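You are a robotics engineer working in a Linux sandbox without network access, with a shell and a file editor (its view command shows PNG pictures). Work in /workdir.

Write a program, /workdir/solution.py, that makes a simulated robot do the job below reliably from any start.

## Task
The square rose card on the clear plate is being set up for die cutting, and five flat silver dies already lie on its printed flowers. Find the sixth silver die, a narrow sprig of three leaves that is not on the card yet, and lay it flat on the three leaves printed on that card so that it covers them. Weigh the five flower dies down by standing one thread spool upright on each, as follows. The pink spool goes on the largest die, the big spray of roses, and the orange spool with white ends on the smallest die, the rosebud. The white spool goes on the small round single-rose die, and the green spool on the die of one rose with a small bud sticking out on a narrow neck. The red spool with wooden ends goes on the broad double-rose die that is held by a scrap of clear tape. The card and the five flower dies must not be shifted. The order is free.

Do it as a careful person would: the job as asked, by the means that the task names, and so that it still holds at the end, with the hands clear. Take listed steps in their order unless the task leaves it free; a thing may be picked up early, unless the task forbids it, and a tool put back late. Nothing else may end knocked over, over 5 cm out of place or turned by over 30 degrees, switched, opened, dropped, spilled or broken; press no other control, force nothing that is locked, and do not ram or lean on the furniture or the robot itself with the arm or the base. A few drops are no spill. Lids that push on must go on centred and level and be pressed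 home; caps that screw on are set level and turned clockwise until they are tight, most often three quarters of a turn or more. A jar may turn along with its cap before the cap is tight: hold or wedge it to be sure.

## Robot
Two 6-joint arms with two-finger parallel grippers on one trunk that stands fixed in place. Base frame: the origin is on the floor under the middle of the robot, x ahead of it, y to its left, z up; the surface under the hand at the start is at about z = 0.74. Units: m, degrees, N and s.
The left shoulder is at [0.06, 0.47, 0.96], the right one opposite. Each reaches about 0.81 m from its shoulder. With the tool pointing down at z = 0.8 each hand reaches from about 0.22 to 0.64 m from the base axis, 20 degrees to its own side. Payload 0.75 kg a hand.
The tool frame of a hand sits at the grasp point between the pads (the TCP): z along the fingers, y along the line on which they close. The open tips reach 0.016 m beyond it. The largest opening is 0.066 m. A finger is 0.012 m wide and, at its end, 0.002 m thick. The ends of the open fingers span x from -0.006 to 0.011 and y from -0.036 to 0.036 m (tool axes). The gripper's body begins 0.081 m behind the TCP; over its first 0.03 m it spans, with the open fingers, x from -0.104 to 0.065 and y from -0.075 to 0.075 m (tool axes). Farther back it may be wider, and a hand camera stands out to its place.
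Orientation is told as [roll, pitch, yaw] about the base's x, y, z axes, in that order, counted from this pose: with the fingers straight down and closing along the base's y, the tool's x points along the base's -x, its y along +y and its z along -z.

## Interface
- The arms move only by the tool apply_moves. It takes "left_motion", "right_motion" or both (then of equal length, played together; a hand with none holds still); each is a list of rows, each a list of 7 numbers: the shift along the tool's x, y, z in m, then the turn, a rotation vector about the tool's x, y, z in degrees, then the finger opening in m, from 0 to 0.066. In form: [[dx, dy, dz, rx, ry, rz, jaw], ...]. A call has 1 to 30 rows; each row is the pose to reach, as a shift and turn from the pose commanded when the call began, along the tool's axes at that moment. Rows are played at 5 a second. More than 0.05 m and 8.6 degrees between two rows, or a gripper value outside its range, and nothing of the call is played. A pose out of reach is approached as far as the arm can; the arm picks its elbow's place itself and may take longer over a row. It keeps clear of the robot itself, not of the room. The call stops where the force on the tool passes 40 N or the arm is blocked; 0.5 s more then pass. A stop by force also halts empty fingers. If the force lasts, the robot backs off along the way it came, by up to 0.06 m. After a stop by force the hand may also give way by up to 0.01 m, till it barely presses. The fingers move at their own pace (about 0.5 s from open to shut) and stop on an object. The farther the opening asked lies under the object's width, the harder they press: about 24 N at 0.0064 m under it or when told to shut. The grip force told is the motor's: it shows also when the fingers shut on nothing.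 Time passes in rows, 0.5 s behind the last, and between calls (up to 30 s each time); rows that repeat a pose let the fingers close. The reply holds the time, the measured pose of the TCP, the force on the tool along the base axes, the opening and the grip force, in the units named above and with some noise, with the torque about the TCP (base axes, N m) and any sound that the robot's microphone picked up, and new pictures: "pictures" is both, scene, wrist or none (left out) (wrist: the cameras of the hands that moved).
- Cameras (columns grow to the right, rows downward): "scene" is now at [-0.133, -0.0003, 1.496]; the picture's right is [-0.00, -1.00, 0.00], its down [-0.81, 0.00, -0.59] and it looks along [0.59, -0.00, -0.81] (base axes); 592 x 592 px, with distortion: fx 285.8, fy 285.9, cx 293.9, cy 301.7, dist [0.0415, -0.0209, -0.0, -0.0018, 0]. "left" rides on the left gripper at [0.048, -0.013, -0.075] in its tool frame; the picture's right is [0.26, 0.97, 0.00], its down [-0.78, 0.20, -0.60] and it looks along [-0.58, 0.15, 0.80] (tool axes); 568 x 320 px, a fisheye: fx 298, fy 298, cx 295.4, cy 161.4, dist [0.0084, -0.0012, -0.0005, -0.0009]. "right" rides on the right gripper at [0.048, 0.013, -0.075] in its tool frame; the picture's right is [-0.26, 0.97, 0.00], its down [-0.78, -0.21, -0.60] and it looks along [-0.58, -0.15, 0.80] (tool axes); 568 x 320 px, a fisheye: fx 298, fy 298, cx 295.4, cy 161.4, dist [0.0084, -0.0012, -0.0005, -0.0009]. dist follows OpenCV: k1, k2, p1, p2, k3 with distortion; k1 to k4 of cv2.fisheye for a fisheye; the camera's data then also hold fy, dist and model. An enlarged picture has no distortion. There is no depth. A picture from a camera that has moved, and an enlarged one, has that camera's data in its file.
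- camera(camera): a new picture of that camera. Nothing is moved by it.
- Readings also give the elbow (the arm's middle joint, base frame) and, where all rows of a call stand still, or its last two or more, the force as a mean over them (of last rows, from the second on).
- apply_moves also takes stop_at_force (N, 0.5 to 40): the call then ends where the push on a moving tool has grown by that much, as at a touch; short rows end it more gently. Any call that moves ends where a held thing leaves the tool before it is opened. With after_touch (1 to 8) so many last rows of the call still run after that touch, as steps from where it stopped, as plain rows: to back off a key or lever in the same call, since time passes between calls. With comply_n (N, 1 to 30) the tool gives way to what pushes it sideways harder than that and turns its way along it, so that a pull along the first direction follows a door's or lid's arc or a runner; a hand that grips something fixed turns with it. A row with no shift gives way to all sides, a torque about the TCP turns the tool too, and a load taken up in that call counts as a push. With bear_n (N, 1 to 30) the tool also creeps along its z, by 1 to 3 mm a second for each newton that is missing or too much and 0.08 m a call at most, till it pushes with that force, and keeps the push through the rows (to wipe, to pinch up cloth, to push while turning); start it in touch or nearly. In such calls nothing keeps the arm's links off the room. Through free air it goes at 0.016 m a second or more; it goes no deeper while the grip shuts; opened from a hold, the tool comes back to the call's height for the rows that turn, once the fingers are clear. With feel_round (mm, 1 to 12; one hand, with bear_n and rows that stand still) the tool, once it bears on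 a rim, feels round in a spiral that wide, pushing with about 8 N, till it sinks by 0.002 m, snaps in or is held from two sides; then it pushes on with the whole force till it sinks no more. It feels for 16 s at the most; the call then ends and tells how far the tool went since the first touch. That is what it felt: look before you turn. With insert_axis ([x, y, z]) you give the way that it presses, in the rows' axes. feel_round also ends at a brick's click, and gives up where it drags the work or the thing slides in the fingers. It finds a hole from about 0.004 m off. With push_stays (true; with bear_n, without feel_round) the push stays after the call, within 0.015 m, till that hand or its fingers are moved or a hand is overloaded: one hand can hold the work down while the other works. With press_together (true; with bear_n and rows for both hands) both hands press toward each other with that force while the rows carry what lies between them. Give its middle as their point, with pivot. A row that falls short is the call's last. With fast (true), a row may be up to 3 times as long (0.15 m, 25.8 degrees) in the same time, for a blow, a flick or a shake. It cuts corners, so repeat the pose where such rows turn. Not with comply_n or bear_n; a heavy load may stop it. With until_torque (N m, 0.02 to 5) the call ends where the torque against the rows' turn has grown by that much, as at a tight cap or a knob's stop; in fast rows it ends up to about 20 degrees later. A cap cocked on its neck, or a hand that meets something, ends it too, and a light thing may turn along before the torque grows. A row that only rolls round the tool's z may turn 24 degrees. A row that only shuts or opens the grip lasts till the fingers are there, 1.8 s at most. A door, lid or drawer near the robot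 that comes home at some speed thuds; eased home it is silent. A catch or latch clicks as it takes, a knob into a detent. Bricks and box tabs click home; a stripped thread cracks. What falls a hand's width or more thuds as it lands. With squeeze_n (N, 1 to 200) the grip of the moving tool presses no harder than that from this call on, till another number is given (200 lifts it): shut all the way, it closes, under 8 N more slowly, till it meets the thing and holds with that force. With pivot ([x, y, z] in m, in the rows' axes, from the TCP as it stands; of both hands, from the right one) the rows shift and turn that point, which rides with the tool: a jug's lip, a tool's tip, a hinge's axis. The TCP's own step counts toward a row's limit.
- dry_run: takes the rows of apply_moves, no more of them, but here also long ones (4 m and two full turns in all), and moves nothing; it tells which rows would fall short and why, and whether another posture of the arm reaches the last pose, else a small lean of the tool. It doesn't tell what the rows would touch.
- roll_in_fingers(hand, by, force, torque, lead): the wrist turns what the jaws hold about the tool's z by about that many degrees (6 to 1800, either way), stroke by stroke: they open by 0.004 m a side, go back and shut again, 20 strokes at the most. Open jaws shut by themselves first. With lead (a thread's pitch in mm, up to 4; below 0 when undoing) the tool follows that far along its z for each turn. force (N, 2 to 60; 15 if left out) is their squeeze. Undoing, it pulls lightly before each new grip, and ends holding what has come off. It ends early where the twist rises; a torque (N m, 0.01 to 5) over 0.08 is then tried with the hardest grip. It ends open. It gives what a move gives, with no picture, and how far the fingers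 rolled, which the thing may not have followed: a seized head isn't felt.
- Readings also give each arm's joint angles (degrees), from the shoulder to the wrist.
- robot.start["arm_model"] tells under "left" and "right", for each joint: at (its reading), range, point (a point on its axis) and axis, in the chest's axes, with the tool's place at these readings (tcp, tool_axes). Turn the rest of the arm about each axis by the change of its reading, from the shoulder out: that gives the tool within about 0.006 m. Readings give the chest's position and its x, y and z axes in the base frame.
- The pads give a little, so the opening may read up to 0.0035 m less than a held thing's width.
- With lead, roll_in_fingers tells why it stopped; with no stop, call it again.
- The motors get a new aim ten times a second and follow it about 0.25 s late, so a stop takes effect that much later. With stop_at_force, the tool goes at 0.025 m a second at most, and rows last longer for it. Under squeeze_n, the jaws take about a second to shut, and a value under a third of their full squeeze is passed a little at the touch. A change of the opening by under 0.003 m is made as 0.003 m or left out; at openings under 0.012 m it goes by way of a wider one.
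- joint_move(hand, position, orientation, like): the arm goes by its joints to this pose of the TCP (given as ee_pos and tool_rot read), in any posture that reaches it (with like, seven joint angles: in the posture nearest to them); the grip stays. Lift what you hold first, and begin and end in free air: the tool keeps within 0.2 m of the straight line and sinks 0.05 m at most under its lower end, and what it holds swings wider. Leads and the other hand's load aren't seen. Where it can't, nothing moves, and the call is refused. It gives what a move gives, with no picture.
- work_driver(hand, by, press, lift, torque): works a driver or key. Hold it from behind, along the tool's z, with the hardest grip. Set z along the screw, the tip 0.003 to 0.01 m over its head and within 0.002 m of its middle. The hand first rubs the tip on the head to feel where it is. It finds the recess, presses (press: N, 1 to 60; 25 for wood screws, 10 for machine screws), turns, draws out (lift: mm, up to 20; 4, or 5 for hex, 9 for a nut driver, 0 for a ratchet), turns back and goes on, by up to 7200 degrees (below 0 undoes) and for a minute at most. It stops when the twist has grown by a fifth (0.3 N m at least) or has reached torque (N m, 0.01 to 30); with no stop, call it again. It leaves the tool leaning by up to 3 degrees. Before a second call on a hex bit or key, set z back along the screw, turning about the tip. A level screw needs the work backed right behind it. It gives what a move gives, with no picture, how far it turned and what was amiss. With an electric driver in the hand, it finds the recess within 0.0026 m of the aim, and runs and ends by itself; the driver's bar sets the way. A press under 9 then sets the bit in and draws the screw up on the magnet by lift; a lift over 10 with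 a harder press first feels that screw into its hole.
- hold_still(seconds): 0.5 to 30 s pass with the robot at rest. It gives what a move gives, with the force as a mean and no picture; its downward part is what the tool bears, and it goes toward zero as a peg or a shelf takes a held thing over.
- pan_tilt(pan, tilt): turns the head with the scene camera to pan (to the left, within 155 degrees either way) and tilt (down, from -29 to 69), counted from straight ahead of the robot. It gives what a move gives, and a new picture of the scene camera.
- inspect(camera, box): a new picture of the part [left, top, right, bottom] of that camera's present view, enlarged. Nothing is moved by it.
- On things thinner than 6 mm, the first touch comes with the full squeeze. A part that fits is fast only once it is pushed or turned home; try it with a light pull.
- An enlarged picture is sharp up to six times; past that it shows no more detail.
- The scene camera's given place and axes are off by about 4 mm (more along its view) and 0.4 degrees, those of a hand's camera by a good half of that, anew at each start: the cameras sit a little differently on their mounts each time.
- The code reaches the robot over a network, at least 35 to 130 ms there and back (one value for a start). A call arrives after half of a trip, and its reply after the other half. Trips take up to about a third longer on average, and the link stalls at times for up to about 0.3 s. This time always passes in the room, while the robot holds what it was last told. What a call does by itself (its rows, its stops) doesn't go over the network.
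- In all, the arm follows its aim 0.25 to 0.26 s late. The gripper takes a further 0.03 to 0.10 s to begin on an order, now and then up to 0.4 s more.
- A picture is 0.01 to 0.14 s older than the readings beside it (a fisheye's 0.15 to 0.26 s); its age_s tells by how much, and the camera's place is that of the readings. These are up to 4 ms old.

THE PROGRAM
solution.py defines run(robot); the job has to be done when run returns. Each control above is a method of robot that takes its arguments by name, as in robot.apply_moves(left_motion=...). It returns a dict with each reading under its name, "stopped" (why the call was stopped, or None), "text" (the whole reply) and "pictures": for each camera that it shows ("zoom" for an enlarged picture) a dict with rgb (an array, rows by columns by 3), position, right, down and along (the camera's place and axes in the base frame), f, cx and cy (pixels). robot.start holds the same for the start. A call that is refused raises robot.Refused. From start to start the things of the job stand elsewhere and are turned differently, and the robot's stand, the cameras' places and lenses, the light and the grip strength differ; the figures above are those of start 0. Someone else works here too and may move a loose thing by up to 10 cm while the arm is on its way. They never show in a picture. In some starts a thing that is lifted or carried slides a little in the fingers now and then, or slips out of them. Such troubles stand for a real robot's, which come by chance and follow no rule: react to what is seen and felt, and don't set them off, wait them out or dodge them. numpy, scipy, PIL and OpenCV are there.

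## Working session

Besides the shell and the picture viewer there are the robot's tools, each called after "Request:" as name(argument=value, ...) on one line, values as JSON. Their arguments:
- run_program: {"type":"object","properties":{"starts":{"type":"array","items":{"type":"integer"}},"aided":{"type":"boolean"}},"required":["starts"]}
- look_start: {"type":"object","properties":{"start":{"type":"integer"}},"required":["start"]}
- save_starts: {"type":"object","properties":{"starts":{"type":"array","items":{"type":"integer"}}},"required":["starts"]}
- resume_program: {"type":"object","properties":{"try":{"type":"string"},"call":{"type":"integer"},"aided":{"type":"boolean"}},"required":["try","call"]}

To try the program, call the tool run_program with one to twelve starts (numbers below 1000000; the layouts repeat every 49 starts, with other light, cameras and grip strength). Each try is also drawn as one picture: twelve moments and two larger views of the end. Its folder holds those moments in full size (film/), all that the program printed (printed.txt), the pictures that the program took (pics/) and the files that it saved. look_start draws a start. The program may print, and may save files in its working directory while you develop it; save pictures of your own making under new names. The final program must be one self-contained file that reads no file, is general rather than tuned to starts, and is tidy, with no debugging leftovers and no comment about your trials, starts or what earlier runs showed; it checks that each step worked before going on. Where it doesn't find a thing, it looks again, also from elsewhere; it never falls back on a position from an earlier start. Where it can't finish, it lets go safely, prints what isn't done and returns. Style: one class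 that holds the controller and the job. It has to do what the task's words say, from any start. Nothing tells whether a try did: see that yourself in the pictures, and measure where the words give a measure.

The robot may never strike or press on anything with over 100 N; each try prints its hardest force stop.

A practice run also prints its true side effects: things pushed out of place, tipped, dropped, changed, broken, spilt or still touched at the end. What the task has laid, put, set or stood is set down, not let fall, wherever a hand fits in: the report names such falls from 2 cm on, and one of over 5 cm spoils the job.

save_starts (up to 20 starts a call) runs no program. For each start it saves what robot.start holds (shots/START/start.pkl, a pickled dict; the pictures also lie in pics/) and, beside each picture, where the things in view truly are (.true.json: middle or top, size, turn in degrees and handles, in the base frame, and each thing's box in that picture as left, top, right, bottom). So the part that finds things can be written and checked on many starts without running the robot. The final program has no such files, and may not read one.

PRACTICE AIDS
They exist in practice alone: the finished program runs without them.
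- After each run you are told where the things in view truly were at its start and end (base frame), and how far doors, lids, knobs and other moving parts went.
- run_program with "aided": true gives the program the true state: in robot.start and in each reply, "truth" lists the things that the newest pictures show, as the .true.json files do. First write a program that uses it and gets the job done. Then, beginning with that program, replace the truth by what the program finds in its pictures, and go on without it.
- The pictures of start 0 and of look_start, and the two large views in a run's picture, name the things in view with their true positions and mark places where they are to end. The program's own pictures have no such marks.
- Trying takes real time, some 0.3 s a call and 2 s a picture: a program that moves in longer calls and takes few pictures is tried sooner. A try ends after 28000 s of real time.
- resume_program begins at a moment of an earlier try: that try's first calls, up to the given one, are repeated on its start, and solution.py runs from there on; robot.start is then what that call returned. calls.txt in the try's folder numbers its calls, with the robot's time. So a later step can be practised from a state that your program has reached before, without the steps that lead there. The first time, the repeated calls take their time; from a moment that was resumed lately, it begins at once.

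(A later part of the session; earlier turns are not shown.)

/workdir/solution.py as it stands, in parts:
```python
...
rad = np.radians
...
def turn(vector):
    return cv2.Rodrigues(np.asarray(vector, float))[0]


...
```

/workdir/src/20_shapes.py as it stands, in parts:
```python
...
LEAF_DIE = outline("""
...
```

```bash
cd /workdir; python3 - <<'E'
from solution import *
for a in (28,34):
    R=turn([0,0,rad(a)])[:2,:2]; P=LEAF_DIE@R*1000
    print(a,' '.join('%.1f,%.1f'%tuple(p) for p in P if p[0]<-5 or p[0]>30))
S=pickle.load(open('runs/014_start0/shots.pkl','rb'))
E
tail -12 src/20_shapes.py
```

```text
28 -6.0,11.7 -12.3,10.7 -12.9,10.3 -12.6,7.7 -13.5,5.8 -17.4,7.5 -21.4,8.0 -26.3,7.4 -29.7,5.5 -34.4,1.8 -36.8,-1.0 -36.4,-1.8 -28.6,-5.1 -24.8,-6.1 -15.7,-3.2 -11.2,1.1 -10.4,2.6 -8.7,-0.5 -7.2,-2.0 32.3,-4.2 34.7,-2.6 36.6,0.7 36.6,1.5
34 -11.1,12.0 -11.8,11.5 -11.8,9.0 -12.9,7.2 -16.6,9.2 -20.4,10.2 -25.4,10.1 -29.0,8.6 -34.0,5.4 -36.7,2.8 -36.4,2.0 -29.0,-2.0 -25.3,-3.5 -16.0,-1.5 -11.0,2.3 -10.1,3.7 -8.7,0.5 -7.3,-1.2 31.7,-7.5 34.2,-6.2 36.5,-3.1 36.5,-2.3
        47.5,-54.7 41.9,-57.7 36.3,-59.9 31.9,-59.9 26.9,-57.1 23.1,-52.3 28.7,-49.1 34.9,-46.7
        39.5,-47.3 43.9,-50.3"""),
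    outline("""
        27.3,-58.7 25.3,-64.1 22.5,-69.5 17.9,-73.1 12.9,-74.1 6.9,-72.9 8.3,-68.1 11.3,-62.1
        16.3,-57.7 21.9,-56.7"""),
]
LEAF_DIE = outline("""
    31.6,18.5 32.0,17.8 31.8,14.0 30.5,11.5 26.9,6.7 22.8,4.1 18.3,2.8 12.2,2.7 10.2,2.2 9.3,-0.1
    6.7,-2.0 1.4,-4.7 -5.4,-5.1 -7.5,-4.5 -10.4,-2.6 -10.4,-4.3 -12.4,-10.2 -19.0,-17.0 -22.9,-17.9
    -31.3,-18.7 -32.0,-18.2 -31.2,-14.5 -28.8,-9.1 -26.7,-5.8 -22.6,-3.0 -18.9,-1.6 -14.7,-1.2
    -14.8,0.9 -16.2,3.0 -15.9,3.7 -10.8,7.5 -2.3,9.1 -0.4,8.5 4.6,6.1 4.9,11.0 7.7,12.5 9.0,12.2
    10.6,10.1 10.2,6.8 11.8,7.4 12.8,8.8 15.0,14.1 18.2,16.7 22.6,18.7""")
```

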